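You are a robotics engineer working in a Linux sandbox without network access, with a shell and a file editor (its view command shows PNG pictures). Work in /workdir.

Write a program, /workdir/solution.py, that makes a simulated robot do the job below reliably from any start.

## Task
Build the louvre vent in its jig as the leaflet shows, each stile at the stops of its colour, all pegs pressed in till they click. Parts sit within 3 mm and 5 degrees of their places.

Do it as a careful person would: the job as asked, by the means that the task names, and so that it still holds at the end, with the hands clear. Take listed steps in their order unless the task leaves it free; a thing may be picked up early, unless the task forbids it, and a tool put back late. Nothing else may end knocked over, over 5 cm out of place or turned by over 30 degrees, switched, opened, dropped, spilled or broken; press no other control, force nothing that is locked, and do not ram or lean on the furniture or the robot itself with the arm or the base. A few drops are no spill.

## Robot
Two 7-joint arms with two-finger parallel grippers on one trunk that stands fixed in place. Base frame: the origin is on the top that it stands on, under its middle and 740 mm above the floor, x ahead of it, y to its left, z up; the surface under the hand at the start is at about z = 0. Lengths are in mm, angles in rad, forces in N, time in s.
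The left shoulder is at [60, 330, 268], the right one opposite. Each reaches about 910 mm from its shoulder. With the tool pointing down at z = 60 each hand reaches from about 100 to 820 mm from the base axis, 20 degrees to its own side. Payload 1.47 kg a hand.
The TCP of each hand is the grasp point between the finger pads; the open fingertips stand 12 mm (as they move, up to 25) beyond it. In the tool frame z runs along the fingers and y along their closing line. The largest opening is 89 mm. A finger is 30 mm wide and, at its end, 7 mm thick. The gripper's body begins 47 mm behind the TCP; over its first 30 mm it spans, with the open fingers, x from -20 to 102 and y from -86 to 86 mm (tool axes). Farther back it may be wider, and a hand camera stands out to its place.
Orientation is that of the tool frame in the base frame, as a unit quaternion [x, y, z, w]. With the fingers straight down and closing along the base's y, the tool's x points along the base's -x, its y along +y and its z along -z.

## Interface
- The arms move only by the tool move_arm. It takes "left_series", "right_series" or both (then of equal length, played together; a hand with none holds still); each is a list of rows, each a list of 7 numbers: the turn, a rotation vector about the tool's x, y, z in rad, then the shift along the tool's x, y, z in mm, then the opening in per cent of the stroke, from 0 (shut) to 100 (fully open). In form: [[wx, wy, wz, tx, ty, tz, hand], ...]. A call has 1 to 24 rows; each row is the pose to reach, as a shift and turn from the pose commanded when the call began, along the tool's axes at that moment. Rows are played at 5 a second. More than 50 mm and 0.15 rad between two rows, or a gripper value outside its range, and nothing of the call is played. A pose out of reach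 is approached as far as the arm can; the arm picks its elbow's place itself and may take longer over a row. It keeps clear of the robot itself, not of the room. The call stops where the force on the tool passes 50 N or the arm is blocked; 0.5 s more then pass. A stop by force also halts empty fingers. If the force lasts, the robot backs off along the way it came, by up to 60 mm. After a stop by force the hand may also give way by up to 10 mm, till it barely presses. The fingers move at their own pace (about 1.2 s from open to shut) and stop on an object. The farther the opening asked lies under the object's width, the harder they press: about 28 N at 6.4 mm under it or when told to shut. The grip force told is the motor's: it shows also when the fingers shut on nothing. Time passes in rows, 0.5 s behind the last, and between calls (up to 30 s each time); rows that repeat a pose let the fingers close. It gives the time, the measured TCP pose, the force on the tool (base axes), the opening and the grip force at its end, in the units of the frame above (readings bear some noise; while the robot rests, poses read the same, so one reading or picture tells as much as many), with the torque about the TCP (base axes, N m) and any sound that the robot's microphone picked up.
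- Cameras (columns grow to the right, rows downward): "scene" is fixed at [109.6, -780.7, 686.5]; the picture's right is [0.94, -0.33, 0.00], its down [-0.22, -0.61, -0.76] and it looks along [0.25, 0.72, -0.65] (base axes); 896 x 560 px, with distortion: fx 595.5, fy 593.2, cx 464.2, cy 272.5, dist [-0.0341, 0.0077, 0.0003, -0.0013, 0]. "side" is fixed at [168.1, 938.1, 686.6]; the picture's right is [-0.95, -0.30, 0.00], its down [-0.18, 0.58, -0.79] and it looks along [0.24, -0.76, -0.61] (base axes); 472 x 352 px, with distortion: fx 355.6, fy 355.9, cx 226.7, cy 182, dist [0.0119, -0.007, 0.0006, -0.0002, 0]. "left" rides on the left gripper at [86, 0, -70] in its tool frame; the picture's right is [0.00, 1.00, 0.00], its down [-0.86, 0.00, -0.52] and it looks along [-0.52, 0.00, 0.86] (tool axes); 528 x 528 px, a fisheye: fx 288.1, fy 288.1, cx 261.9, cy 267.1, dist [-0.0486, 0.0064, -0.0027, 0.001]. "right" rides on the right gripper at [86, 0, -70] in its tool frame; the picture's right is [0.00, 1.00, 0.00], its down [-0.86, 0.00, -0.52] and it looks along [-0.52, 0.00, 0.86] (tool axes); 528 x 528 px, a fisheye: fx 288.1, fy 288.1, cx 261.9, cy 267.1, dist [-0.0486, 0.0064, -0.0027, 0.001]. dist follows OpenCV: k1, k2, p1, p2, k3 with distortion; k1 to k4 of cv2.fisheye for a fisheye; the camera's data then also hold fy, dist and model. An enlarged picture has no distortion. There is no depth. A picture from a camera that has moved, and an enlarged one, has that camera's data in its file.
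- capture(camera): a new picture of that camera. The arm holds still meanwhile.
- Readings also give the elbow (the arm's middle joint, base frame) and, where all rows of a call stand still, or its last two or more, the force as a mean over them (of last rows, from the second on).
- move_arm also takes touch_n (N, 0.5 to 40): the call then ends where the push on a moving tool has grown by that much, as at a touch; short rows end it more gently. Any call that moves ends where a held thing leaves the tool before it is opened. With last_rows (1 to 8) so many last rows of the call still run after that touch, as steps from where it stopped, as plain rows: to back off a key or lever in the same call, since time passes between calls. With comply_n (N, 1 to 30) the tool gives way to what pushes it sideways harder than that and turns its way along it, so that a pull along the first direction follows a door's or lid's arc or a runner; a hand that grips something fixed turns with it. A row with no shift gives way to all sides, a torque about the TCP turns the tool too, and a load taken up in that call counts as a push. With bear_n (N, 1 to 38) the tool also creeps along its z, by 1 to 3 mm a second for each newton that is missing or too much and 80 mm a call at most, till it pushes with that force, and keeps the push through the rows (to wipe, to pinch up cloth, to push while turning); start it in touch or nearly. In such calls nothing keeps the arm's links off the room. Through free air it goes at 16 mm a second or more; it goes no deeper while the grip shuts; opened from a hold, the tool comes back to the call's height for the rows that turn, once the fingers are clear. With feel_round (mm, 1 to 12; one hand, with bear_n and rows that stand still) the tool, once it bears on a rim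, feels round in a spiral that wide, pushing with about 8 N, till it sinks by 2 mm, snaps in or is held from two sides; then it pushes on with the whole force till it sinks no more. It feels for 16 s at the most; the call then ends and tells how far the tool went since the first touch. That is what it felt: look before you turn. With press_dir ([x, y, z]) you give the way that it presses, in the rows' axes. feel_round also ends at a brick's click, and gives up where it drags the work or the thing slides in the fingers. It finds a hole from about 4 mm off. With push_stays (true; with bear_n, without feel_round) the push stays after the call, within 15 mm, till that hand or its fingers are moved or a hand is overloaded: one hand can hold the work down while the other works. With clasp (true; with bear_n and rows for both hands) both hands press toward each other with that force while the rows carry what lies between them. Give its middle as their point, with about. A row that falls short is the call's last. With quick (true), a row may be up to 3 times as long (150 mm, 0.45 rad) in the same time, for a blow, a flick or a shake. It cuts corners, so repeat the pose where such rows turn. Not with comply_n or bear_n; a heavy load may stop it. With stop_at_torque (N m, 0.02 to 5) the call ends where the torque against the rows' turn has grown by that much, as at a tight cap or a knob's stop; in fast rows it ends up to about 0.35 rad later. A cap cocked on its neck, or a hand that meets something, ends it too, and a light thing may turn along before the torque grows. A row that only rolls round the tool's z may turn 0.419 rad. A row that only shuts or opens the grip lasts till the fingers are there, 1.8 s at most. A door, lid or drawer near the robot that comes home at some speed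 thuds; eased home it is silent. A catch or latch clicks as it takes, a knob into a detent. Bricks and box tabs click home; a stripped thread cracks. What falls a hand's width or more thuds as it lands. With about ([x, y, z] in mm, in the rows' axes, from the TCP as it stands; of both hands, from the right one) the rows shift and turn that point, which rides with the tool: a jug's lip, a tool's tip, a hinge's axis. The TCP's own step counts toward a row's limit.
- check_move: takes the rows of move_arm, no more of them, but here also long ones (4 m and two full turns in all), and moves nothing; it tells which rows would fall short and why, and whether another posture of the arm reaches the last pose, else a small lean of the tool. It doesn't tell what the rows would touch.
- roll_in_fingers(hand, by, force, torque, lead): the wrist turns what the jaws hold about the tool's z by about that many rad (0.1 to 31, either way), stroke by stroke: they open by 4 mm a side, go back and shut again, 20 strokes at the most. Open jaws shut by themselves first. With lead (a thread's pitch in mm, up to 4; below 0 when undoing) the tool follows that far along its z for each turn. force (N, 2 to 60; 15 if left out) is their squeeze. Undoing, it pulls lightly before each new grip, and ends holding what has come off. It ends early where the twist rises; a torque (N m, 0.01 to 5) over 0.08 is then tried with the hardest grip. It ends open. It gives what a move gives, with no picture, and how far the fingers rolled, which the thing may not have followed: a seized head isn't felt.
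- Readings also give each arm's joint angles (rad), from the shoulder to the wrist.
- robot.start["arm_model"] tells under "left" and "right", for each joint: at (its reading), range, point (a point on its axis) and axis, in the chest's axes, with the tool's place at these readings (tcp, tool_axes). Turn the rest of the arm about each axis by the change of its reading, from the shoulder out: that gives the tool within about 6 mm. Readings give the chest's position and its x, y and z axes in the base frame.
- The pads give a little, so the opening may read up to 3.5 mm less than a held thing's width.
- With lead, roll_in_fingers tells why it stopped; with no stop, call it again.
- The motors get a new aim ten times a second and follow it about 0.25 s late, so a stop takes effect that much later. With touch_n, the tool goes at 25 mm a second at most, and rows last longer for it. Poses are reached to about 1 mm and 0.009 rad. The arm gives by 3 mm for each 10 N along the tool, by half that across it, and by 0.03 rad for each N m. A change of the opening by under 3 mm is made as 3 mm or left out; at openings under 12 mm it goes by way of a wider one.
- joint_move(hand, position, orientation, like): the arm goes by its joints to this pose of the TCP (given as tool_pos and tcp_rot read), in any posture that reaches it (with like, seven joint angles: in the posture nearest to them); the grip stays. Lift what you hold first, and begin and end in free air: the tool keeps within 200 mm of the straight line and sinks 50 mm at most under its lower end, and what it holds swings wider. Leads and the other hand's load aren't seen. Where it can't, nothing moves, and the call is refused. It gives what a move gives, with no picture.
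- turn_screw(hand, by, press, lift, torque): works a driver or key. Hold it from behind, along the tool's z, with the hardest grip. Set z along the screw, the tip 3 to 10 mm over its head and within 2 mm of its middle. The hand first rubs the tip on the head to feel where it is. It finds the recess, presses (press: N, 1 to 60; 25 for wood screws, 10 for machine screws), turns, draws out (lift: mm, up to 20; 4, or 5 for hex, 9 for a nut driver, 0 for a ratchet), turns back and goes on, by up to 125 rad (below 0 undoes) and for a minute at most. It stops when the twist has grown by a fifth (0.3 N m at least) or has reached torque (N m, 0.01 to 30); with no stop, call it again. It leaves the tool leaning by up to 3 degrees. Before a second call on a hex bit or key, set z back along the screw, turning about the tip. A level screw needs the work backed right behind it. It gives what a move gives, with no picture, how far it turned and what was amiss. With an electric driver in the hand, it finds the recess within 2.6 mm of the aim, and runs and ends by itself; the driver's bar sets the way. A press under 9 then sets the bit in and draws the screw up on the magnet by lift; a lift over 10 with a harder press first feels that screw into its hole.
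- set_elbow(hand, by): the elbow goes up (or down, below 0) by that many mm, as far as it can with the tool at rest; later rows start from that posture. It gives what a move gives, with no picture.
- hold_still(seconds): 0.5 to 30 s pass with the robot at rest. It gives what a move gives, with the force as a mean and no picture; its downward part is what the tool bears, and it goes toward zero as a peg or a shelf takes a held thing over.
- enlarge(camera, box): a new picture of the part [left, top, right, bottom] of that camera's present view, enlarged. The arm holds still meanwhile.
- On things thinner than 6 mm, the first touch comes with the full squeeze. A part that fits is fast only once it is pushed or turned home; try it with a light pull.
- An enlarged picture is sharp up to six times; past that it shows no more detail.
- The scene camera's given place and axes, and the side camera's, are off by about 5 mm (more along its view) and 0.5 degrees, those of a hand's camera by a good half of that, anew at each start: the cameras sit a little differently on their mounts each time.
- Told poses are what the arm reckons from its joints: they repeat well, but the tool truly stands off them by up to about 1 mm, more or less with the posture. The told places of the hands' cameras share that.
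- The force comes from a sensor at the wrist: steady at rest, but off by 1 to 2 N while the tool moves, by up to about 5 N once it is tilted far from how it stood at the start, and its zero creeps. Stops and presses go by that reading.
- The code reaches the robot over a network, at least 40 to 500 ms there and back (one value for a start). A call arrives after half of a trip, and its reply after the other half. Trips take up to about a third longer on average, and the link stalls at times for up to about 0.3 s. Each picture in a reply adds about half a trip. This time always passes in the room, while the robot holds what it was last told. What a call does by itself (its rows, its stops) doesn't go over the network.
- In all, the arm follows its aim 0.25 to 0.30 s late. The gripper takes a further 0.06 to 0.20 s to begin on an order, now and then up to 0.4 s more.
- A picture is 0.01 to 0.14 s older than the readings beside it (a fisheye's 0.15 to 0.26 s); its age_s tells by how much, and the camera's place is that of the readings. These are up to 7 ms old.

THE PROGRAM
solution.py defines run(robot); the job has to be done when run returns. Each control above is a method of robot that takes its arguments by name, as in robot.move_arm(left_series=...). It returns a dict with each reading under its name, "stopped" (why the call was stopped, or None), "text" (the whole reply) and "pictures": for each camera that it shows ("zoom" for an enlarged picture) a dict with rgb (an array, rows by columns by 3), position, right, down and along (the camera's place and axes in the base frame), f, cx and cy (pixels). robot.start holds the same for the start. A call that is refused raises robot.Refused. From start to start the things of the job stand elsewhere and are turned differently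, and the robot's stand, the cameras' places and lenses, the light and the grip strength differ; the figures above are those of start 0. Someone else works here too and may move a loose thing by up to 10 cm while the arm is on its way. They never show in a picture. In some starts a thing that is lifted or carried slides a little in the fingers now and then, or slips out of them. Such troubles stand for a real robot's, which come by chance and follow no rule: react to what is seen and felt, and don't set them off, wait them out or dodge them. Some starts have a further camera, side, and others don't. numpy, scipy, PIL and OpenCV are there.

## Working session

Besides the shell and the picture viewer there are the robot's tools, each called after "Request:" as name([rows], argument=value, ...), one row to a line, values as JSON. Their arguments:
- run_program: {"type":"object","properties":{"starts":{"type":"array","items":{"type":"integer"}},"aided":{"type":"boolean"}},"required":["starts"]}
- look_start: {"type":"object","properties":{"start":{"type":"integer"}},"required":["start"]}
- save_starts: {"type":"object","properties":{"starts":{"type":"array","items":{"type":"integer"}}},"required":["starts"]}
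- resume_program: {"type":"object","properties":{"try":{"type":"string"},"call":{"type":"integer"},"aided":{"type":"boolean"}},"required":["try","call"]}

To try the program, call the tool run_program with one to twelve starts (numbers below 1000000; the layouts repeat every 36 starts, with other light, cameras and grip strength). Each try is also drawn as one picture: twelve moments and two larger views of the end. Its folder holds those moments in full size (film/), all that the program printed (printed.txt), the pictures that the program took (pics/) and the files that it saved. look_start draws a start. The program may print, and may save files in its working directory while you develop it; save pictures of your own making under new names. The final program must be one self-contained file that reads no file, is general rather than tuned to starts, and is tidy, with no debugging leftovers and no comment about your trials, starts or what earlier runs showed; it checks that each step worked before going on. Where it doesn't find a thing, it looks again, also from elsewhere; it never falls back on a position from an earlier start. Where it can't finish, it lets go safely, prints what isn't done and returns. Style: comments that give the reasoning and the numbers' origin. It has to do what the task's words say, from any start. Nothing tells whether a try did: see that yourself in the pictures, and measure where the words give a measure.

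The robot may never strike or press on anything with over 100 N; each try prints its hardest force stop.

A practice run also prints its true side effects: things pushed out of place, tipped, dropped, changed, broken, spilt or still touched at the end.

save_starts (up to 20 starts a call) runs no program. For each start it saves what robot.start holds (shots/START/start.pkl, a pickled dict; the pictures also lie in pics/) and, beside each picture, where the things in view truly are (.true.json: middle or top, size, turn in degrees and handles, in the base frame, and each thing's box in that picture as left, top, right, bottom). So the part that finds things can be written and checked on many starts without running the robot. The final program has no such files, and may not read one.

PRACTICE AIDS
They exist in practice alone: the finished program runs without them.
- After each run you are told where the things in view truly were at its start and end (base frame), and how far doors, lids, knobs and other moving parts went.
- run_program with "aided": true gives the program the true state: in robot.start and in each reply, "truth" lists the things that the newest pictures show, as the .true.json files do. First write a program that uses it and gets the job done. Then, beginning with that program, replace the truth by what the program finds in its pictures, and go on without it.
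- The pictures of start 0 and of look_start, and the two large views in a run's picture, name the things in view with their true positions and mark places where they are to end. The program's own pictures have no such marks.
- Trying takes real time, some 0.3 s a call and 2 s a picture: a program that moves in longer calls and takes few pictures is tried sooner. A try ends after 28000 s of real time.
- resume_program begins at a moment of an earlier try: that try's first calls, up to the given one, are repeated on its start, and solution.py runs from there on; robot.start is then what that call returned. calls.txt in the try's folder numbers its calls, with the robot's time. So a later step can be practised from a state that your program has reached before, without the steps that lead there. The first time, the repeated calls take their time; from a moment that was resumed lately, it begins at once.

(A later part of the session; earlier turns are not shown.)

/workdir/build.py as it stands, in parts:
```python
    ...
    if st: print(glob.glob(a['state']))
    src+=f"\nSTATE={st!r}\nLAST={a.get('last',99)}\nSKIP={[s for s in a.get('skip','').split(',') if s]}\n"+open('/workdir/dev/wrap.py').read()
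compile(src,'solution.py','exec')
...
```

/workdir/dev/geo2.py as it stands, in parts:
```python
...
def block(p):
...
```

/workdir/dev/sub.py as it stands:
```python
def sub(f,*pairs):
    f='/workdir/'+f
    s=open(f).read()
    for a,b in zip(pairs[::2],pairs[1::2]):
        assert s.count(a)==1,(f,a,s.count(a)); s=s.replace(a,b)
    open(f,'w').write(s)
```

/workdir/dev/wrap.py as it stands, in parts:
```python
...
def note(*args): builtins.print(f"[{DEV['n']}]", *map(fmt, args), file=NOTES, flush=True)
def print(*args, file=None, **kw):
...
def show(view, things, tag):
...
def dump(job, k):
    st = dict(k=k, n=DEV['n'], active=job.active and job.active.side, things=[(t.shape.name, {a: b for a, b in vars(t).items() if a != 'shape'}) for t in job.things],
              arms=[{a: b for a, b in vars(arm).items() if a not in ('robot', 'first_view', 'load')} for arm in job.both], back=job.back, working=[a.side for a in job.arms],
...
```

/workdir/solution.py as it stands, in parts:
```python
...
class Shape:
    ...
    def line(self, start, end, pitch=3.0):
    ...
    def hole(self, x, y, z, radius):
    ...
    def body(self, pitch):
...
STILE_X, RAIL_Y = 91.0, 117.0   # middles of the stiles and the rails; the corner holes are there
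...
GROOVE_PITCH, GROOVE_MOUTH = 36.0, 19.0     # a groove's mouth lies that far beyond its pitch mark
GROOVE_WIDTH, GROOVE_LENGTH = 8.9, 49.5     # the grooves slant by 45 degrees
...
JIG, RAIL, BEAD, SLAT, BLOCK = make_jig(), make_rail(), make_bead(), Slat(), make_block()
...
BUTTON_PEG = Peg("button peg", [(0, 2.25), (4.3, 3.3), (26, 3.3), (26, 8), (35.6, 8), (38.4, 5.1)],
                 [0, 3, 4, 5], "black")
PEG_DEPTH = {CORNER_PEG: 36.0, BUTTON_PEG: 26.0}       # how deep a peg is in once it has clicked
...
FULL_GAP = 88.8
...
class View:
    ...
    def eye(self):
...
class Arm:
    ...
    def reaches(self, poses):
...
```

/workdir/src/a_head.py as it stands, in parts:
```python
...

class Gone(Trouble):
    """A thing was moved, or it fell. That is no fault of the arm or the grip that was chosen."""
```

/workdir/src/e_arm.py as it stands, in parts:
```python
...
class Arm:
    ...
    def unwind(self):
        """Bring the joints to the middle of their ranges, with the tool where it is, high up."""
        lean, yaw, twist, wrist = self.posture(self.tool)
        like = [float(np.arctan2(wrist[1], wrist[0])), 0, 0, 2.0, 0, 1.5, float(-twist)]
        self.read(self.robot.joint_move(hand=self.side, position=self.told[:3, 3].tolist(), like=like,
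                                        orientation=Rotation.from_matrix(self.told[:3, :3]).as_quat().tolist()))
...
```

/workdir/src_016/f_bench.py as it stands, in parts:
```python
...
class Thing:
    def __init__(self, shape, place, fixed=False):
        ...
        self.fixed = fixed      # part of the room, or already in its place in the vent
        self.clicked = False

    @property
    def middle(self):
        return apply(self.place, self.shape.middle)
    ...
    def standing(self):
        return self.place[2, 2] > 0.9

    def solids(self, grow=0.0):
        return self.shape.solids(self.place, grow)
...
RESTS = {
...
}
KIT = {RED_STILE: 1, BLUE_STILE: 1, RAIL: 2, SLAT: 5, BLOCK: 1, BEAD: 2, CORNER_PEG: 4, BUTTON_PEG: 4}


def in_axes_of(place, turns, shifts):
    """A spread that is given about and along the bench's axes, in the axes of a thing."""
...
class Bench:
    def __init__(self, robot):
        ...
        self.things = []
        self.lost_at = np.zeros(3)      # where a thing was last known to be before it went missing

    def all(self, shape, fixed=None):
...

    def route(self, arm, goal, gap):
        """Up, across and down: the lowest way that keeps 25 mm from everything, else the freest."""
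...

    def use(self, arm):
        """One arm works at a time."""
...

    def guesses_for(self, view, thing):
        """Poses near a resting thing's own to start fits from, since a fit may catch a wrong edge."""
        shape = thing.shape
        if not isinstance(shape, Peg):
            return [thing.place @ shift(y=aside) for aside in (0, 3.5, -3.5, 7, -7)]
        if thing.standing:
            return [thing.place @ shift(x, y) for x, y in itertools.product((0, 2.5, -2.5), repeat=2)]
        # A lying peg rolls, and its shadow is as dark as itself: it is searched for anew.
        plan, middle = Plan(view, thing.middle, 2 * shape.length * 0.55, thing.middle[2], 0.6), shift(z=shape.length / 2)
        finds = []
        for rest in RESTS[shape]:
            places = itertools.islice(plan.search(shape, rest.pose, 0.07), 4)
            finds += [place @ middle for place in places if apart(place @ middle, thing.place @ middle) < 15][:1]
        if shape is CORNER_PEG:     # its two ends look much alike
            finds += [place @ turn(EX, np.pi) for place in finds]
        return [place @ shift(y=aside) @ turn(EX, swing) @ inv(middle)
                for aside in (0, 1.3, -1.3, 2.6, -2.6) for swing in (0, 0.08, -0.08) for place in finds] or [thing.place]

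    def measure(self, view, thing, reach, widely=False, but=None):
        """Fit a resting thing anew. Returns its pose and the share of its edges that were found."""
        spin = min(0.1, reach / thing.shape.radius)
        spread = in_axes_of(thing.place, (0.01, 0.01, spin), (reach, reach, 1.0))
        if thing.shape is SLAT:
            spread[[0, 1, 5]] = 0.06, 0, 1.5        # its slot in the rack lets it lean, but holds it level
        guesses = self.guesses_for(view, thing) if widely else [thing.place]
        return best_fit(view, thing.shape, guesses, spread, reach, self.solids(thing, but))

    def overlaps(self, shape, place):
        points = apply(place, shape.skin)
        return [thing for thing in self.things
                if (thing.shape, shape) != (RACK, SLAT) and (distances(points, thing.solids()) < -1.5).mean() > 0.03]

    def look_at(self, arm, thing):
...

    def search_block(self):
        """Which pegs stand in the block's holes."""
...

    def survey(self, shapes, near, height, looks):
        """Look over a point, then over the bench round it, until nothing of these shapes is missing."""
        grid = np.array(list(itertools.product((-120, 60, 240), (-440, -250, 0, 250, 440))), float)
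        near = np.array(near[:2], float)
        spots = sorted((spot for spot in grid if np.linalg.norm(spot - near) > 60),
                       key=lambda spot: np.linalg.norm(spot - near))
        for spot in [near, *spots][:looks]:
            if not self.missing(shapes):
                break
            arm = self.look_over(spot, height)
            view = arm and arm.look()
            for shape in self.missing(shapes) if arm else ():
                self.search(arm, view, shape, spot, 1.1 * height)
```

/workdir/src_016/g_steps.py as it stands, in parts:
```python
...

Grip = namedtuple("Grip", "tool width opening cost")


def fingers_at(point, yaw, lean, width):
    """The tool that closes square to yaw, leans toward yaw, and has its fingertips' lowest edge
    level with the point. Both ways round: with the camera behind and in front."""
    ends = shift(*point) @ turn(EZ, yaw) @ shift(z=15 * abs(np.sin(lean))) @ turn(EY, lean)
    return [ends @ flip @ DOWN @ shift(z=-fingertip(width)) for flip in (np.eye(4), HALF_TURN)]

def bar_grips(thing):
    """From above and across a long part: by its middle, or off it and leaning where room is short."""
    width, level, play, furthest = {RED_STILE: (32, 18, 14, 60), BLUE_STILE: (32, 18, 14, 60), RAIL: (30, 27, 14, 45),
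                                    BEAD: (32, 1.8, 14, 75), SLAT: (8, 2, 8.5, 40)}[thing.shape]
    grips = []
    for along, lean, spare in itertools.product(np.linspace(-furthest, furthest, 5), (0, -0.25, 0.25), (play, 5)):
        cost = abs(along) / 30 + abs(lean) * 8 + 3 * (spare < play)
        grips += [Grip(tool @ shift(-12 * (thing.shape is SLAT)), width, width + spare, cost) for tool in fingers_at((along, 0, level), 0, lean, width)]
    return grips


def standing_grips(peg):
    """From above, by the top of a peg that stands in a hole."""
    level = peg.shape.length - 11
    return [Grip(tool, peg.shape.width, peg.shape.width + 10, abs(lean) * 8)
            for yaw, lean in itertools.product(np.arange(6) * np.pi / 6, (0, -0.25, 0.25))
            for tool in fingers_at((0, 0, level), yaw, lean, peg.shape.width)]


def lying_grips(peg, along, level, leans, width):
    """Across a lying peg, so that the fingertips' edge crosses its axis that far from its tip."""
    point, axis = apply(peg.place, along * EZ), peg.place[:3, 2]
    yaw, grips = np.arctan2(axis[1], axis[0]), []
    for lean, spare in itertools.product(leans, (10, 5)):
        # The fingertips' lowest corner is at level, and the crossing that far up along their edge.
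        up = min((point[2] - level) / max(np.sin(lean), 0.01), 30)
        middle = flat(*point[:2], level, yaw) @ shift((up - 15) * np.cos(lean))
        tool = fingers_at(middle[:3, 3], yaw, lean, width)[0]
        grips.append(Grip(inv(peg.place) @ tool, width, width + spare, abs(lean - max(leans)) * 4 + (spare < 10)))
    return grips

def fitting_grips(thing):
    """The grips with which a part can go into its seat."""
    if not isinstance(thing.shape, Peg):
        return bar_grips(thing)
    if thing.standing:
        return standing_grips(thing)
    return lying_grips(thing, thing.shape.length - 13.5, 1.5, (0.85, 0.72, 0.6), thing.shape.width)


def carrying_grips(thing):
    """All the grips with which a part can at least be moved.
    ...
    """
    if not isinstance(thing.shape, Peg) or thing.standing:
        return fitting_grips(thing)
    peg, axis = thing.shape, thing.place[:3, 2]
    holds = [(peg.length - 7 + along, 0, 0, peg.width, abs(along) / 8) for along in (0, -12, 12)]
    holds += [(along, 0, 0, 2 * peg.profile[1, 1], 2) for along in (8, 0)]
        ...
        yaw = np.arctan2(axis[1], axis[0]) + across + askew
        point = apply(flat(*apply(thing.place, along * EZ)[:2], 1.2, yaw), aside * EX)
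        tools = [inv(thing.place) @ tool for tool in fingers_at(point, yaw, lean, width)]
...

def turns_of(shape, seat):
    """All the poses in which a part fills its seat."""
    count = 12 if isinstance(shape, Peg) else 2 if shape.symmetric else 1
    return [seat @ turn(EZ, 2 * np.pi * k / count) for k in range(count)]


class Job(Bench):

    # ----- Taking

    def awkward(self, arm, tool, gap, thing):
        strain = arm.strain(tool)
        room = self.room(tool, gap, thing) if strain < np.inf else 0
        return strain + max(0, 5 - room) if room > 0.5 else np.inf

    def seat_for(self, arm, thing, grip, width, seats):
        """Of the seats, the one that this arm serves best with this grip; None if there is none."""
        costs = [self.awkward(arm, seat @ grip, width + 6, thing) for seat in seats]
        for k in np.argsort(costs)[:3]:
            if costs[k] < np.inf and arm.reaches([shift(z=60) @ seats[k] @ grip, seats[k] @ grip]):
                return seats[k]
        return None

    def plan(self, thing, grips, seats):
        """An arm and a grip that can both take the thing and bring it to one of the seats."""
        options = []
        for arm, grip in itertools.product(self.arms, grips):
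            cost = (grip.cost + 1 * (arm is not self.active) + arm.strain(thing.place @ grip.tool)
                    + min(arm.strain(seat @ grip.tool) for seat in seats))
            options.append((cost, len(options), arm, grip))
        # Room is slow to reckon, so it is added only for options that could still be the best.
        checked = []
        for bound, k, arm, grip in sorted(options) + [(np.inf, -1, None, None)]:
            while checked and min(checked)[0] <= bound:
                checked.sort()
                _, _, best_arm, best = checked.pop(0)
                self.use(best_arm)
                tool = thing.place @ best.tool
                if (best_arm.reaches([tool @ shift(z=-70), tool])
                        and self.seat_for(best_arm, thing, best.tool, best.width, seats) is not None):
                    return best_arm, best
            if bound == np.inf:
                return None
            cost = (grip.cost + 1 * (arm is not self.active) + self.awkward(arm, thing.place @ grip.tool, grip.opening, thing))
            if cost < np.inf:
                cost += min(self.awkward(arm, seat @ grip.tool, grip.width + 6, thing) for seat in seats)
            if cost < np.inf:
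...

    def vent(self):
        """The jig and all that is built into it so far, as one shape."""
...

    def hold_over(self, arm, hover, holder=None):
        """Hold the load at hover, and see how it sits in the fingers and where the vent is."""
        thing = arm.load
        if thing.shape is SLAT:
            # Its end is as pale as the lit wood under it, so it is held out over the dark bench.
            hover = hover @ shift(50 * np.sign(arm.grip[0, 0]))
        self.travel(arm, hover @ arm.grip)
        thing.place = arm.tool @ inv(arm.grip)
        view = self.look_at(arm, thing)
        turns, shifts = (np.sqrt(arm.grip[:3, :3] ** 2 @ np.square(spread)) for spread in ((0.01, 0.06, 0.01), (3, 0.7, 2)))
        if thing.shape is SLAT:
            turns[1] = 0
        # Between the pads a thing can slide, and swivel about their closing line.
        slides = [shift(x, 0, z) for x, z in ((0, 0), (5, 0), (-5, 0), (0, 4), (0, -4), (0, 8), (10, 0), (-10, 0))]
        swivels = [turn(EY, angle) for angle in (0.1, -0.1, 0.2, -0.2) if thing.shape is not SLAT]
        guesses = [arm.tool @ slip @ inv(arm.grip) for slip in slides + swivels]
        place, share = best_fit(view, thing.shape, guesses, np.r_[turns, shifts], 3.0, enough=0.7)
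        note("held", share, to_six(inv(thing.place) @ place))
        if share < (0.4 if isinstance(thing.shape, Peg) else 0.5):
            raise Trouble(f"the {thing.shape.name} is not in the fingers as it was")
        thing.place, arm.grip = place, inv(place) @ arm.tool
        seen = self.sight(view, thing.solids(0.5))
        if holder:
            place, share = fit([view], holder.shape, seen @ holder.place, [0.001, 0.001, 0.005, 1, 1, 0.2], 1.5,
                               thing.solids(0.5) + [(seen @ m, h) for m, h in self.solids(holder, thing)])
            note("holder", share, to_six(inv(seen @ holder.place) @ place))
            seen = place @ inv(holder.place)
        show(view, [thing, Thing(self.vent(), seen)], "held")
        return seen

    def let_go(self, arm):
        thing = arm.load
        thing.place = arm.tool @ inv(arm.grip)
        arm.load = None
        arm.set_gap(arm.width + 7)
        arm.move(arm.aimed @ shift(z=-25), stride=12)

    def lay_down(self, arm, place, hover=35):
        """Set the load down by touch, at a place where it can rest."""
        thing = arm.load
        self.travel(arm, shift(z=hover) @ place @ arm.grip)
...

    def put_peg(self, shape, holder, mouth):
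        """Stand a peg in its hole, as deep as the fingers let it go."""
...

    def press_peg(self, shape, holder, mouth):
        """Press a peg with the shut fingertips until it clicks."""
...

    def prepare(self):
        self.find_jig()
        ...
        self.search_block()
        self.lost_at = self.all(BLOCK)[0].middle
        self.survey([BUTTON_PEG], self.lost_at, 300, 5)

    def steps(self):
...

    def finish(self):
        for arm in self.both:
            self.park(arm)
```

```bash
cd /workdir && python3 - <<'E'
import sys; sys.path.insert(0,'dev')
from sub import sub
sub('src/e_arm.py',
'''        lean, yaw, twist, wrist = self.posture(self.tool)
        like = [float(np.arctan2(wrist[1], wrist[0])), 0, 0, 2.0, 0, 1.5, float(-twist)]
''','''        _, _, twist, wrist = self.posture(self.tool)
        like = [float(np.arctan2(wrist[1], wrist[0])), 0, 0, 2.0, 0, 1.5, float(twist)]
''')
s=open('src/f_bench.py').read()
def between(a,b):
    i=s.index(a); j=s.index(b,i) if b else len(s); return s[i:j]
sub('src/f_bench.py',
'''        self.clicked = False

''','''        self.clicked = False
        self.views = []         # of a thing that rests at an unknown height and tilt: where it was found

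''',
'''        return self.place[2, 2] > 0.9

''','''        return self.place[2, 2] > 0.9

''',
'''KIT = {RED_STILE''','''ON_SIDE = {shape: [Rest(shift(z=half) @ turn(EX, roll) @ shift(z=-shape.middle[2]), 2 * half, 0.58) for roll in rolls]
           for shape, half, rolls in ((RED_STILE, 16, (np.pi / 2, -np.pi / 2)), (BLUE_STILE, 16, (np.pi / 2, -np.pi / 2)),
                                      (RAIL, 15, [np.pi / 2]), (SLAT, 4, [np.pi / 2]))}
LEVELS = (0, PLATE, 24, 38, FRAME_TOP, FRAME_TOP + 12)      # tops that a part may fall on
KIT = {RED_STILE''',
'''def in_axes_of(place''','''def on_side(place):
    return abs(place[2, 1]) > 0.8


def in_axes_of(place''',
'''        self.lost_at = np.zeros(3)      # where a thing was last known to be before it went missing
''','',
between('    def route(self, arm','    def use(self, arm)'),
'''    def routes(self, arm, goal, gap):
        """Ways up, across and down: first the low ones that keep 25 mm from everything, then the freest."""
        load = arm.load.shape.solids(inv(arm.grip)) if arm.load else ()
        start, tight = arm.aimed, []
        if apart(start, goal) < 12 and angle_apart(start, goal) < 0.1:
            yield [goal]
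        for height, round_about in itertools.product((110, 140, 170, 230, 340), (False, True)):
            way = [shift(z=max(0, height - end[2, 3])) @ end for end in (start, goal)]
            if round_about:
                way.insert(1, arm.detour(*way))
            steps = arm.between(way, 35, 0.3)[:-1]
            room = min([self.room(tool, gap, arm.load, load) for tool in steps], default=60)
            cramped = min([np.hypot(*arm.posture(tool)[3][:2]) for tool in steps], default=200) < 172
            way = [tool for tool in way if apart(tool, start) > 1 and apart(tool, goal) > 1] + [goal]
            if room >= 25 and not cramped:
                yield way
            else:
                tight.append((min(room, 25) - 10 * cramped, -len(tight), way))
        tight.sort(reverse=True)
        yield from (way for room, _, way in tight if room >= min(8, tight[0][0]))

    def travel(self, arm, goal, opening=None):
        self.use(arm)
        for _ in range(3):
            routes = self.routes(arm, goal, max(arm.gap, opening or 0))
            first = next(routes)
            way = next(filter(arm.can_follow, itertools.chain([first], routes)), first)
            arm.move(*way, goal, opening=opening)       # the last pose twice, to come to rest
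            if arm.stopped:
                raise Trouble(f"the {arm.side} hand was stopped on its way: {arm.stopped}")
            arm.raise_elbow()
            if apart(arm.tool, goal) < 2.5 and angle_apart(arm.tool, goal) < 0.03:
                return
        raise Trouble(f"the {arm.side} hand fell short of its aim")

    def park(self, arm):
        """Out to the arm's own side, 330 mm up: higher than the leaflets, clear of the other arm."""
        bearing = 1.0 if arm.side == "left" else -1.0
        goal = inv(arm.origin) @ flat(*arm.told_shoulder[:2], 330, bearing) @ shift(330) @ HALF_TURN @ DOWN
        for _ in range(3):
            if apart(arm.tool, goal) > 20:
                routes = self.routes(arm, goal, arm.gap)
                first = next(routes)
                arm.move(*next(filter(arm.can_follow, itertools.chain([first], routes)), first))
                arm.raise_elbow()

''',
between('    def guesses_for(self','    def overlaps('),
'''    def guesses_for(self, view, thing):
        """Poses near a resting thing's own to start fits from, since a fit may catch a wrong edge."""
        shape = thing.shape
        if not isinstance(shape, Peg):
            return [thing.place @ shift(y=aside) for aside in (0, 3.5, -3.5, 7, -7)]
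        if thing.standing or thing.views:
            return [thing.place @ shift(x, y) for x, y in itertools.product((0, 2.5, -2.5), repeat=2)]
        # A lying peg rolls, and its shadow is as dark as itself: it is searched for anew.
        plan, middle = Plan(view, thing.middle, 1.1 * shape.length, thing.middle[2], 0.6), shift(z=shape.length / 2)
        finds = []
        for rest in RESTS[shape]:
            places = itertools.islice(plan.search(shape, rest.pose, 0.07), 4)
            finds += [place @ middle for place in places if apart(place @ middle, thing.place @ middle) < 15][:1]
        if shape is CORNER_PEG:     # its two ends look much alike
            finds += [place @ turn(EX, np.pi) for place in finds]
        return [place @ shift(y=aside) @ turn(EX, swing) @ inv(middle)
                for aside in (0, 1.3, -1.3, 2.6, -2.6) for swing in (0, 0.08, -0.08) for place in finds] or [thing.place]

    def measure(self, view, thing, reach, widely=False, but=None):
        """Fit a resting thing anew. Returns its pose and the share of its edges that were found."""
        spin = min(0.1, reach / thing.shape.radius)
        tilt, rise = (0.1, 6) if thing.views else (0.01, 1)
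        spread = in_axes_of(thing.place, (tilt, tilt, spin), (reach, reach, rise))
        if thing.shape is SLAT and thing.standing and not thing.views:
            spread[[0, 1, 5]] = 0.06, 0, 1.5        # its slot in the rack lets it lean, but holds it level
        guesses = self.guesses_for(view, thing) if widely else [thing.place]
        views = [view] + [other for other in thing.views if other is not view]
        return best_fit(views, thing.shape, guesses, spread, reach, self.solids(thing, but))

''',
'''    def overlaps(self, shape, place):
        points = apply(place, shape.skin)
        return [thing for thing in self.things
                if (thing.shape, shape) != (RACK, SLAT) and (distances(points, thing.solids()) < -1.5).mean() > 0.03]
''','''    def overlaps(self, shape, place, depth=1.5):
        points = apply(place, shape.skin)
        return [thing for thing in self.things
                if (thing.shape, shape) != (RACK, SLAT) and (distances(points, thing.solids()) < -depth).mean() > 0.03]
''',
'''    def search_block(self):''','''    def search_fallen(self, arm, view, shape, centre, hints):
        """Add a thing that may have come to rest anywhere near centre: on its side, or on other
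        things. hints are poses in a seat or a slot that it may have dropped into."""
        small = isinstance(shape, Peg)
        known = [(middle, half + 2) for middle, half in self.solids()]
        guesses = [hint for hint in hints if view.sees(hint[None, :3, 3])[0]]
        for rest, level in itertools.product(RESTS[shape][:shape is not SLAT] + ON_SIDE.get(shape, []), LEVELS):
            plan = Plan(view, centre, 130 + shape.radius, level + rest.top, 1.25 if small else 2.0)
            places = itertools.islice(plan.search(shape, shift(z=level) @ rest.pose, 0.13 if small else 0.04), 25)
            guesses += itertools.islice((place for place in places if not hidden(
                np.array([[*apply(place, shape.middle)[:2], plan.z + 3]]), view.eye, known)[0]), 2)
        finds = []
        for guess in guesses:
            thing = Thing(shape, guess)
            thing.views = [view]
            thing.place, share = self.measure(view, thing, 2.0 if small else 6.0)
            if small and share > 0.35:
                thing.views = [self.look_at(arm, thing)]
            for reach in (1.5,) * (share > 0.35) if small else (3.0,):
                thing.place, share = self.measure(thing.views[0], thing, reach, widely=small)
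            # Holes and grooves are not left out of the boxes, so a part in its seat overlaps them.
            clash = [other for other in self.overlaps(shape, thing.place, 3.5)
                     if other.shape is shape or not any(guess is hint for hint in hints)]
            note("fallen", shape.name, to_six(thing.place), share, len(clash), any(guess is hint for hint in hints)) if share > 0.4 else 0
            if share > RESTS[shape][0].share and not clash and shape.lowest(thing.place) > -4:
                finds.append((share, len(finds), thing))
        if finds:
            self.things.append(max(finds)[2])
            show(max(finds)[2].views[0], [max(finds)[2]], "fallen")

    def search_block(self):''',
between('    def survey(self',None),
'''    def survey(self, shapes, near, height, looks):
        """Look over a point, then over the bench round it, until nothing of these shapes is missing."""
        grid = np.array(list(itertools.product((-120, 60, 240), (-440, -250, 0, 250, 440))), float)
        near = np.array(near[:2], float)
        spots = sorted((spot for spot in grid if np.linalg.norm(spot - near) > 60),
                       key=lambda spot: np.linalg.norm(spot - near))
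        for spot in [near, *spots][:looks]:
            if not self.missing(shapes):
                break
            arm = self.look_over(spot, height)
            view = arm and arm.look()
            for shape in self.missing(shapes) if arm else ():
                self.search(arm, view, shape, spot, 1.1 * height)

    def find_again(self, lost, hints):
        """Look for a thing that was moved or fell: from above its last place, then from round about."""
        shape = lost.shape
        if isinstance(shape, Peg) and lost.standing and distances(lost.place[None, :3, 3], [
                one for block in self.all(BLOCK) for one in block.solids()])[0] < 0:
            # It stood in the block, which may have been moved with all that stands in it.
            self.things = [thing for thing in self.things if thing.shape is not BLOCK
                           and (thing.fixed or not isinstance(thing.shape, Peg) or not thing.standing)]
            self.survey([BLOCK], lost.middle, 300, 5)
            self.search_block()
        for aside in ((0, 0), (0, 110), (0, -110), (-110, 0), (110, 0)):
            arm = self.missing([shape]) and self.look_over(lost.middle[:2] + aside, 270)
            if not arm:
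                continue
            view = arm.look()
            # Whatever moved this thing may have moved its neighbours.
            for thing in [thing for thing in self.things if not thing.fixed and apart(thing.place, lost.place) < 160]:
                if (not (isinstance(thing.shape, Peg) and thing.standing) and thing.shape is not BLOCK
                        and view.sees(apply(thing.place, thing.shape.skin)).all() and not self.confirm(arm, thing, 2.0, view=view)):
                    self.things.remove(thing)
            for other in self.missing(KIT):
                self.search(arm, view, other, lost.middle, 300)
            if self.missing([shape]):
                self.search_fallen(arm, view, shape, lost.middle, hints)

    def confirm(self, arm, thing, reach, widely=False, view=None):
        """Measure a resting thing from where the hand is. False if it is not there any more."""
        if view is None or isinstance(thing.shape, Peg):
            view = self.look_at(arm, thing)
        place, share = self.measure(view, thing, reach, widely)
        note("confirm", thing.shape.name, arm.side, share, to_six(inv(thing.place) @ place))
        show(view, [Thing(thing.shape, place)], "take")
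        if share > (0.3 if thing.shape is CORNER_PEG else 0.5):
            thing.place = place
            return True
        return False
''')
E
```

```text
(no output)
```

```bash
cd /workdir && python3 - <<'E'
import sys; sys.path.insert(0,'dev')
from sub import sub
s=open('src/f_bench.py').read()
def between(a,b):
    i=s.index(a); j=s.index(b,i) if b else len(s); return s[i:j]
sub('src/f_bench.py',
between('ON_SIDE = {','LEVELS ='),
'''

def on_its_side(shape, half_width, roll=np.pi / 2):
    return Rest(shift(z=half_width) @ turn(EX, roll) @ shift(z=-shape.middle[2]), 2 * half_width, 0.58)


FALLEN = {shape: rests[:1] for shape, rests in RESTS.items()}       # how it can rest after a fall
FALLEN[SLAT] = [on_its_side(SLAT, 4)]
FALLEN[RAIL].append(on_its_side(RAIL, 15))
for stile in (RED_STILE, BLUE_STILE):
    FALLEN[stile] += [on_its_side(stile, 16), on_its_side(stile, 16, -np.pi / 2)]
''',
'itertools.product(RESTS[shape][:shape is not SLAT] + ON_SIDE.get(shape, []), LEVELS)','itertools.product(FALLEN[shape], LEVELS)',
'''            for reach in (1.5,) * (share > 0.35) if small else (3.0,):
                thing.place, share = self.measure(thing.views[0], thing, reach, widely=small)
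''','''            if share > 0.35:
                thing.place, share = self.measure(thing.views[0], thing, 1.5 if small else 3.0, widely=small)
''',
'''        shape = lost.shape
        if isinstance''','''        shape, count = lost.shape, len(self.all(lost.shape))
        if isinstance''',
'''            arm = self.missing([shape]) and self.look_over(lost.middle[:2] + aside, 270)
''','''            arm = len(self.all(shape)) <= count and self.look_over(lost.middle[:2] + aside, 270)
''',
'''            if self.missing([shape]):
                self.search_fallen''','''            if len(self.all(shape)) <= count:
                self.search_fallen''')

s=open('src/g_steps.py').read()
head=s[:s.index('def fitting_grips')]
head=head.replace(between('def bar_grips','def standing_grips'),'''def bar_grips(thing):
    """From above and across a long part: by its middle, or off it and leaning where room is short."""
    shape, top, back = thing.shape, np.eye(4), 0
    # Its width between the pads, the fingertips' level in it, the play round it when they open,
    # and how far from its middle it can be held.
    width, level, play, furthest = {RED_STILE: (32, 18, 14, 60), BLUE_STILE: (32, 18, 14, 60), RAIL: (30, 27, 14, 45),
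                                    BEAD: (32, 1.8, 14, 75), SLAT: (8, 2, 8.5, 40)}[shape]
    if on_side(thing.place):
        top = pose(shape.middle) @ turn(EX, -np.sign(thing.place[2, 1]) * np.pi / 2)
        width, level, play = (44, -2.4, 12) if shape is SLAT else (40, width / 2 - 9, 14)
    elif shape is SLAT:
        back = 12       # so that the camera looks along its top edge, not at its end face
    grips = []
    for along, lean, spare in itertools.product(np.linspace(-furthest, furthest, 5), (0, -0.25, 0.25), (play, 5)):
        cost = abs(along) / 30 + abs(lean) * 8 + 3 * (spare < play)
        grips += [Grip(top @ tool @ shift(-back), width, width + spare, cost)
                  for tool in fingers_at((along, 0, level), 0, lean, width)]
    return grips


''')
head=head.replace('''def lying_grips(peg, along, level, leans, width):
    """Across a lying peg, so that the fingertips' edge crosses its axis that far from its tip."""
    point, axis = apply(peg.place, along * EZ), peg.place[:3, 2]
    yaw, grips = np.arctan2(axis[1], axis[0]), []
    for lean, spare in itertools.product(leans, (10, 5)):
''','''def lying_grips(peg):
    """Across a lying peg and leaning toward its top, so that a leaning hand can stand it up.
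    The fingertips' edge crosses its axis 13.5 mm from its top; the rest is free to go in."""
    point, axis = apply(peg.place, (peg.shape.length - 13.5) * EZ), peg.place[:3, 2]
    yaw, level, width = np.arctan2(axis[1], axis[0]), peg.shape.lowest(peg.place) + 1.5, peg.shape.width
    grips = []
    for lean, spare in itertools.product((0.85, 0.72, 0.6), (10, 5)):
''').replace('max(np.sin(lean), 0.01)','np.sin(lean)').replace('abs(lean - max(leans)) * 4','(0.85 - lean) * 4')
tail='''def fitting_grips(thing):
    """The grips with which a part can go into its seat."""
    if isinstance(thing.shape, Peg):
        return standing_grips(thing) if thing.standing else lying_grips(thing)
    return [] if on_side(thing.place) and thing.shape is not SLAT else bar_grips(thing)


'''+between('def carrying_grips','class Job').replace('''    if not isinstance(thing.shape, Peg) or thing.standing:
        return fitting_grips(thing)
    peg, axis = thing.shape, thing.place[:3, 2]
''','''    if not isinstance(thing.shape, Peg):
        return bar_grips(thing)
    if thing.standing:
        return []
    peg, axis, level = thing.shape, thing.place[:3, 2], thing.shape.lowest(thing.place) + 1.2
''').replace('along * EZ)[:2], 1.2, yaw)','along * EZ)[:2], level, yaw)').replace(between('def turns_of','class Job'),'''def turns_of(shape, seat):
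    """All the poses in which a part fills its seat."""
    count = 12 if isinstance(shape, Peg) else 2 if shape.symmetric else 1
    poses = [seat @ turn(EZ, 2 * np.pi * k / count) for k in range(count)]
    return poses + [place @ turn(EY, np.pi) for place in poses if shape is SLAT]


def tipped(shape, place, taken):
    """The pose in which to let go of a thing, so that it comes to rest at place.

    The hand stays on the face that was up when the thing was taken. If that face has to end at
    the side, the thing is stood on its far lower edge, just past its balance, and topples.
    """
    face = place[:3, 1] * np.sign(taken[2, 1]) if on_side(taken) else place[:3, 2] * np.sign(taken[2, 2])
    if isinstance(shape, Peg) or face[2] > 0.5:
        return place
    corners = apply(place, shape.body(1e4))
    pivot = corners[np.argmin(corners @ (face + EZ))]
    # A rail balances at 0.6 rad, a stile at 0.7, a slat at 1.4.
    return pose(pivot) @ turn(np.cross(face, EZ), 0.8 if shape is SLAT else 0.52) @ pose(-pivot) @ place


''')
job='''class Job(Bench):
    def __init__(self, robot):
        super().__init__(robot)
        self.lost = []              # things that went missing, each with the poses it may be in
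        self.seat = np.eye(4)       # where the part of the present step is to go
        self.choice = None          # the arm and the grip that were last planned,
        self.failed = Counter()     # and how often each such choice has failed in the present step

    # ----- Taking

    def awkward(self, arm, tool, gap, thing):
        strain = arm.strain(tool)
        room = self.room(tool, gap, thing) if strain < np.inf else 0
        return strain + max(0, 5 - room) if room > 0.5 else np.inf

    def seat_for(self, arm, thing, grip, width, seats):
        """Of the seats, the one that this arm serves best with this grip; None if there is none."""
        costs = [self.awkward(arm, seat @ grip, width + 6, thing) for seat in seats]
        for k in np.argsort(costs)[:3]:
            tool = seats[k] @ grip
            hover = shift(z=15) @ tool @ shift(SLAT_ASIDE * (thing.shape is SLAT), 0, -70)
            if costs[k] < np.inf and arm.reaches([hover, shift(z=-6) @ tool]):
                return seats[k]
        return None

    def plan(self, thing, grips, seats):
        """An arm, a grip with which it can take the thing, and one of the seats that it can
        then bring it to. None if there are none."""
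        options = []
        for arm, (k, grip) in itertools.product(self.arms, enumerate(grips)):
            failures = 3 * self.failed[arm, k] + sum(n for (other, _), n in self.failed.items() if other is arm)
            cost = grip.cost + failures + (arm is not self.active)
            bound = cost + arm.strain(thing.place @ grip.tool) + min(arm.strain(seat @ grip.tool) for seat in seats)
            options.append((bound, len(options), cost, arm, k))
        # Room is slow to reckon, so it is added only for options that could still be the best.
        checked = []
        for bound, order, cost, arm, k in sorted(options) + [(np.inf, 0, 0, None, 0)]:
            while checked and min(checked)[0] <= bound:
                checked.sort()
                self.choice = best_arm, best = checked.pop(0)[2:]
                self.use(best_arm)
                tool = thing.place @ grips[best].tool
                if best_arm.reaches([tool @ shift(z=-70), tool]):
                    seat = self.seat_for(best_arm, thing, grips[best].tool, grips[best].width, seats)
                    if seat is not None:
                        return best_arm, grips[best], seat
            if bound == np.inf:
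                return None
            cost += self.awkward(arm, thing.place @ grips[k].tool, grips[k].opening, thing)
            if cost < np.inf:
                cost += min(self.awkward(arm, seat @ grips[k].tool, grips[k].width + 6, thing) for seat in seats)
            if cost < np.inf:
                checked.append((cost, order, arm, k))

    def lose(self, thing, *hints):
        """Forget where a thing is. It will be looked for before the next part is taken."""
        rises = (-14, -4) if isinstance(thing.shape, Peg) else range(0, 41, 8) if thing.shape is SLAT else (0, 8)
        self.things.remove(thing)
        self.lost.append((thing, [*hints, *(self.seat @ shift(z=rise) for rise in rises)]))

    def grasp(self, thing, arm, grip):
        """Look at the thing from 70 mm before it, feel the way down, look again and grip."""
        note("take", to_six(grip.tool), grip[1:])
        name = thing.shape.name
        self.travel(arm, thing.place @ grip.tool @ shift(z=-70), grip.opening)
        if not self.confirm(arm, thing, 1.5 if thing.shape is BUTTON_PEG else 4.0, widely=True):
            self.lose(thing)
            raise Gone(f"the {name} is not where it was seen")
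        tool = thing.place @ grip.tool
        arm.move(tool @ shift(z=-45), tool, tool, touch_n=6)
        if apart(arm.tool, tool) > 2.5 or not self.confirm(arm, thing, 1.0):
            arm.move(tool @ shift(z=-70))
            self.lose(thing, thing.place)
            raise Trouble(f"the {name} did not come between the fingers")
        arm.set_gap(0)
        if not grip.width - 4.5 < arm.gap < grip.width + 2:
            arm.set_gap(grip.opening)
            arm.move(tool @ shift(z=-70))
            self.lose(thing, thing.place)
            raise Trouble(f"the {name} was not gripped")
        arm.load, arm.width, arm.taken_from, thing.views = thing, arm.gap, thing.place, []
        arm.grip = squared(inv(thing.place) @ arm.tool, grip.tool)

    def take(self, thing, arm, grip):
        self.grasp(thing, arm, grip)
        in_slot = thing.shape is SLAT and not on_side(thing.place)
        arm.move(pose((50 * thing.place[:3, 2]) if in_slot else 35 * EZ) @ arm.aimed, stride=12)

    def fetch(self, shape, seat):
        """Take a loose part. Returns the arm, and the seat turned as suits that arm."""
        self.seat = seat
        while self.lost:
            self.find_again(*self.lost.pop())
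        for height in (300, 220):
            if not self.all(shape, False):
                self.survey([shape], (0, 0), height, 16)
        loose = sorted(self.all(shape, False), key=lambda thing: (not thing.views, apart(thing.place, seat)))
        if not loose:
            raise Stuck(f"no {shape.name} was found")
        for thing in loose:
            if shape is SLAT and thing.place[2, 2] < 0:     # it is the same upside down
                thing.place = thing.place @ turn(EY, np.pi)
            shallow = shape is SLAT and on_side(thing.place)
            seats = turns_of(shape, seat @ shift(z=SHALLOW * shallow))
            for moved in (False, True):
                choice = self.plan(thing, fitting_grips(thing), seats)
                if choice:
                    self.take(thing, *choice[:2])
                    return choice[0], choice[2]
                if moved or not self.move_clear(thing):
                    break
        raise Trouble(f"no hand can bring the {shape.name} to its place")

    # ----- Laying things aside

    def free_places(self, thing, taken):
        """Places on the bare bench where the thing can lie, and from which it can go to its seat."""
        shape = thing.shape
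        rest = pose(rotation=taken[:3, :3]) if isinstance(shape, Peg) else np.eye(4)
        if shape is SLAT:
            rest = turn(EX, np.pi / 2 if taken[2, 1] > 0 else -np.pi / 2)
        rest = shift(*-apply(rest, shape.middle)[:2], -shape.lowest(rest)) @ rest
        grips = [grip for grip in fitting_grips(Thing(shape, rest)) if grip.cost == 0]
        others = [one for other in self.things if other is not thing for one in other.solids()]
        spots = np.array(list(itertools.product(range(-160, 121, 40), range(-440, 441, 40), [10])), float)
        clear = np.minimum(distances(spots, others) - min(shape.radius, 60), 60) - np.linalg.norm(spots, axis=1) / 20
        places = [flat(*spot[:2], 0, yaw) @ rest for spot in spots[np.argsort(-clear)[:20]] for yaw in np.arange(8) * np.pi / 4]
        seats, good = turns_of(shape, self.seat), []
        for place in sorted(places, key=lambda place: apart(place, thing.place)):
            cost, _, grip = min((arm.strain(place @ grip.tool) + min(arm.strain(seat @ grip.tool) for seat in seats), k, grip)
                                for k, (arm, grip) in enumerate(itertools.product(self.arms, grips)))
            if (cost < 6 and distances(apply(place, shape.body(10)), others).min() > 20
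                    and self.room(place @ grip.tool, grip.opening, thing) > 12):
                good.append(place)
            if len(good) > 15:
                break
        return good

    def let_go(self, arm):
        thing = arm.load
        thing.place = arm.tool @ inv(arm.grip)
        arm.load = None
        arm.set_gap(arm.width + 7)
        arm.move(arm.aimed @ shift(z=-25), stride=12)

    def lay_down(self, arm, place, hover=35):
        """Set the load down by touch, so that it comes to rest at place."""
        thing, release = arm.load, tipped(arm.load.shape, place, arm.taken_from)
        self.travel(arm, shift(z=hover) @ release @ arm.grip)
        arm.move(shift(z=-2) @ release @ arm.grip, stride=5, touch_n=5)
        self.let_go(arm)
        thing.place = place
        if release is not place:
            self.lose(thing)        # where it toppled to has to be seen

    def move_clear(self, thing):
        """Lay a thing somewhere better, if no hand can grip it as its seat needs. False if that fails too."""
        grips = carrying_grips(thing)
        places = self.free_places(thing, thing.place) if grips else []
        releases = [tipped(thing.shape, place, thing.place) for place in places]
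        choice = places and self.plan(thing, grips, releases)
        if choice:
            arm, grip, release = choice
            self.take(thing, arm, grip)
            self.lay_down(arm, next(place for place, other in zip(places, releases) if other is release))
            if thing not in self.things:
                raise Gone(f"the {thing.shape.name} had to be turned upright")
        return bool(choice)

    def unload(self):
        """Get the hands empty after a trouble."""
        for arm in self.both:
            thing = arm.load
            if thing and arm.gap < arm.width - 3:
                thing.place, arm.load = arm.tool @ inv(arm.grip), None
                self.lose(thing, arm.taken_from)
                arm.move(arm.aimed @ shift(z=-40), stride=12)
            elif thing and isinstance(thing.shape, Peg) and arm.taken_from[2, 2] > 0.9:
                self.lay_down(arm, arm.taken_from)      # back into its hole: on the bench it would roll
            elif thing:
                arm.move(shift(z=50) @ arm.aimed)
                places = self.free_places(thing, arm.taken_from)
                releases = [tipped(thing.shape, place, arm.taken_from) for place in places]
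                release = self.seat_for(arm, thing, arm.grip, arm.width, releases)
                if release is None:
                    raise Stuck(f"there is no room to lay the {thing.shape.name} down")
                self.lay_down(arm, next(place for place, other in zip(places, releases) if other is release), 60)

    # ----- Putting

'''+between('    def vent(self)','    def hold_over')+'''    def hold_over(self, arm, hover, holder=None):
        """Hold the load at hover, and see how it sits in the fingers and where the vent is."""
        thing = arm.load
        self.travel(arm, hover @ arm.grip @ shift(SLAT_ASIDE * (thing.shape is SLAT)))
        thing.place = arm.tool @ inv(arm.grip)
        view = self.look_at(arm, thing)
        # Between the pads a thing can slide, and swivel about their closing line. Of a slat that
        # is seen edge-on, a swivel cannot be told from a slide.
        swivel = 0 if thing.shape is SLAT and arm.width < 20 else 0.06
        spread = in_axes_of(inv(arm.grip), (0.01, swivel, 0.003), (3, 0.7, 2))
        slips = [shift(x, 0, z) for x, z in ((0, 0), (5, 0), (-5, 0), (0, 4), (0, -4), (0, 8), (10, 0), (-10, 0))]
        slips += [turn(EY, angle) for angle in (0.1, -0.1, 0.2, -0.2) if swivel]
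        place, share = best_fit([view], thing.shape, [arm.tool @ slip @ inv(arm.grip) for slip in slips], spread, 3.0, enough=0.7)
        note("held", share, to_six(inv(thing.place) @ place))
        if share < (0.4 if isinstance(thing.shape, Peg) else 0.5):
            show(view, [thing], "held")
            raise Trouble(f"the {thing.shape.name} is not in the fingers as it was")
        thing.place, arm.grip = place, inv(place) @ arm.tool
        seen = self.sight(view, thing.solids(0.5))
        if holder:
            place, share = fit([view], holder.shape, seen @ holder.place, [0.001, 0.001, 0.005, 1, 1, 0.2], 1.5,
                               thing.solids(0.5) + [(seen @ m, h) for m, h in self.solids(holder, thing)])
            note("holder", share, to_six(inv(seen @ holder.place) @ place))
            seen = place @ inv(holder.place)
        show(view, [thing, Thing(self.vent(), seen)], "held")
        return seen

    def inspect(self, arm, thing, seat):
        """Measure a part that was let go, against the vent. Returns how far it is off its seat."""
        self.travel(arm, arm.aimed @ shift(z=-35), FULL_GAP)
        view, shape = arm.look(), thing.shape
        seen = self.sight(view, thing.solids(0.5))
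        spread = [0.02, 0 if shape is SLAT else 0.02, 0.02, 2, 2, 2]
        place, share = fit([view], shape, seen @ seat, spread, 3.0)
        show(view, [Thing(shape, place), Thing(self.vent(), seen)], "inspect")
        thing.place = inv(seen) @ place
        off = np.linalg.norm(apply(thing.place, shape.body(1e4)) - apply(seat, shape.body(1e4)), axis=1).max()
        note("inspect", shape.name, share, to_six(inv(seat) @ thing.place), off)
        return off if share > 0.55 else np.inf

    def lay_in(self, shape, seat, hover, *legs):
        """Bring a long part into its seat. hover is the pose in which it is looked at, and legs are
        its poses as it goes in, in the seat's frame; each leg is a move that ends at a touch."""
        arm, goal = self.fetch(shape, seat)
        thing, rise = arm.load, (inv(seat) @ goal)[2, 3]
        spin = inv(seat @ shift(z=rise)) @ goal
        if rise > 1:
            legs = [*legs[:-1], [shift(z=rise)]]
        # A slat that catches at one end swivels in the fingers, and has to be gripped anew.
        for _ in range(1 if shape is SLAT and rise < 1 else 3):
            into = self.hold_over(arm, seat @ hover @ spin) @ seat
            held = spin @ arm.grip
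            arm.move(into @ hover @ held, into @ legs[0][0] @ held)
            all(arm.move(*[into @ step @ held for step in leg], stride=4, touch_n=14) for leg in legs)
            short = (inv(into) @ arm.tool @ inv(held))[2, 3] - rise
            note("in", to_six(inv(into) @ arm.tool @ inv(held)), arm.force)
            if short < 6.5:     # it is then past all chamfers, and drops the rest of the way
                break
            arm.move(into @ shift(z=hover[2, 3]) @ held, stride=8)
        else:
            raise Trouble(f"the {shape.name} does not go into its seat")
        self.let_go(arm)
        if self.inspect(arm, thing, seat @ spin) > 3.2:
            self.lose(thing)
            raise Gone(f"the {shape.name} is not fully in its seat")
        thing.fixed = True

    def put_stile(self, shape, side):
        """The stops' chamfers lead it in."""
        self.lay_in(shape, flat(STILE_X * side, 0, PLATE, -np.pi / 2), shift(z=22), [shift(z=14), shift(z=-2.5)])

    def put_slat(self, k):
        """A slat has 1 mm of play each way, no more than the arm's own errors.

        So it goes in tipped: one end into its groove's mouth, along to that groove's floor, then
        the other end. A groove's lower wall reaches 9 mm further out than its upper one. The slat
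        is laid against the lower wall there, and so passes under the upper wall's sharp lip.
        """
        ends = [apply(stile.place, (k * GROOVE_PITCH + GROOVE_MOUTH, 0, 40)) for stile in self.all(RED_STILE) + self.all(BLUE_STILE)]
        mouth = pose((ends[0] + ends[1]) / 2) @ turn(EZ, np.arctan2(*(ends[1] - ends[0])[1::-1]))
        seat = mouth @ turn(EX, np.pi / 4) @ shift(z=22 - GROOVE_LENGTH)
        entry = [(-1.5, 2, 61, 0.05), (-1.5, 2, 52, 0.05), (-1.5, 2, 52, 0.05), (1.5, 2, 52, 0.05), (1.5, 2, 52, 0.05),
                 (1.5, 2, 48.5, 0), (1.5, 2, 48.5, 0)]
        lean = [(0.8, -1.5, 48.5, 0)] * 3 + [(0.5, -1.5, 41, 0)]
        slide = [(0, -0.3, 33, 0), (0, 0, -3, 0)]
        self.lay_in(SLAT, seat, shift(-1.5, 2, 68), *[[shift(x, y, z) @ turn(EY, tip) for x, y, z, tip in leg]
                                                      for leg in (entry, lean, slide)])

    def put_rail(self, side):
        """Tipped, so that one shoulder drops between the stiles and then guides the other."""
        out = 1.5 * side
        way = [shift(x, y * out, z) @ turn(EY, tip) for x, y, z, tip in (
            (-4, 1, 40, 0.08), (-4, 1, 32, 0.08), (-4, 1, 21, 0.08), (2, 1, 21, 0.08), (2, 1, 16, 0.02),
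            (1, 0.5, 10, 0), (0, 0, 4, 0), (0, 0, -2.5, 0))]
        self.lay_in(RAIL, shift(0, RAIL_Y * side, PLATE), way[0], way[1:])

    def put_bead(self, stile):
        self.lay_in(BEAD, stile.place @ shift(z=40), shift(z=10), [shift(z=5), shift(z=-1.5)])

'''+between('    def put_peg','    def press_peg')+'''    def ease_in(self, peg):
        """Take a peg whose tip stands beside the lower hole, and feel round for that hole."""
        choice = self.plan(peg, standing_grips(peg), [peg.place])
        if choice is None:
            raise Trouble(f"no hand can grip the {peg.shape.name}")
        arm, grip, _ = choice
        self.grasp(peg, arm, grip)
        start, clicks = arm.tool, arm.clicks
        arm.move(*[arm.aimed] * 3, bear_n=12, feel_round=3)
        note("eased", to_six(inv(start) @ arm.tool), arm.force, arm.clicks - clicks)
        self.let_go(arm)
        peg.clicked = arm.clicks > clicks

    def press_peg(self, shape, holder, mouth):
        """Press a peg with the shut fingertips until it clicks."""
        seat = holder.place @ mouth @ shift(z=-PEG_DEPTH[shape])
        self.seat = holder.place @ mouth @ shift(z=-10)
        if not any(apart(peg.place, seat) < 30 for peg in self.all(shape, True)):
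            self.put_peg(shape, holder, mouth)
        peg = min(self.all(shape, True), key=lambda peg: apart(peg.place, seat))
        if self.failed:
            self.ease_in(peg)
        if peg.clicked:
            return
        choice = self.plan(peg, pressing_grips(peg), [seat])
        if choice is None:
            raise Trouble(f"no hand can press the {shape.name}")
        arm, grip, _ = choice
        home = shift(z=seat[2, 3] - peg.place[2, 3]) @ peg.place @ grip.tool
        clicks = arm.clicks
        self.travel(arm, shift(z=26) @ home, 0)
        arm.move(shift(z=-3) @ home, stride=5, touch_n=3)
        note("touch", to_six(inv(home) @ arm.tool), arm.force)
        for force in (22, 38):
            if arm.stopped or force > 22:
                arm.move(*[arm.aimed] * 10, bear_n=force, comply_n=1)
                note("press", to_six(inv(home) @ arm.tool), arm.force, arm.clicks - clicks)
            proud = arm.tool[2, 3] - home[2, 3]
            if arm.clicks > clicks or not -2 < proud < 16:
                break
        arm.move(shift(z=28) @ home)
        peg.place, peg.clicked = shift(z=max(proud, 0) + seat[2, 3] - peg.place[2, 3]) @ peg.place, arm.clicks > clicks
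        if proud < -2 and not peg.clicked:
            self.lose(peg)
            raise Gone(f"the {shape.name} is not in its hole")
        if not peg.clicked:
            raise Trouble(f"the {shape.name} did not click")

    # ----- The job

    def attempt(self, name, step):
        """Try a step until it works. What has failed is shunned in the next try."""
        self.failed.clear()
        fresh = True
        for _ in range(8):
            try:
                self.unload()
                if not fresh:
                    for arm in self.arms:
                        self.use(arm)
                        self.park(arm)
                        arm.unwind()
                fresh = True
                return step()
            except Gone as trouble:
                print(f"{name}: {trouble}")
            except (Trouble, self.both[0].robot.Refused) as trouble:
                print(f"{name}: {trouble}")
                self.failed[self.choice or (None, 0)] += 1
                fresh = self.failed.total() % 2
        raise Stuck("it failed eight times")

'''+between('    def prepare','    def finish').replace('''        self.lost_at = self.all(BLOCK)[0].middle
        self.survey([BUTTON_PEG], self.lost_at, 300, 5)
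''','''        self.survey([BUTTON_PEG], self.all(BLOCK)[0].middle, 300, 5)
''')+'''    def finish(self):
        for arm in self.both:
            self.park(arm)
'''
open('src/g_steps.py','w').write(head.replace('''Grip = namedtuple("Grip", "tool width opening cost")
''','''Grip = namedtuple("Grip", "tool width opening cost")
SLAT_ASIDE = 50.0       # a slat's end is as pale as lit wood, so it is looked at this far out, over the bench
SHALLOW = 37.5          # a slat held by its width is let go this short, or a finger would meet the next slat
''')+tail+job)
sub('src/a_head.py','''class Gone(Trouble):''','''class Stuck(Exception):
    """There is nothing left to try."""


class Gone(Trouble):''')
sub('dev/wrap.py',"if a != 'shape'}","if a not in ('shape', 'views')}")
E
python3 build.py state='runs/016_start11/state24*' && python3 -m pyflakes solution.py 2>/dev/null | head; python3 --version
```

```text
['runs/016_start11/state24_612.pkl']
Python 3.13.15
```

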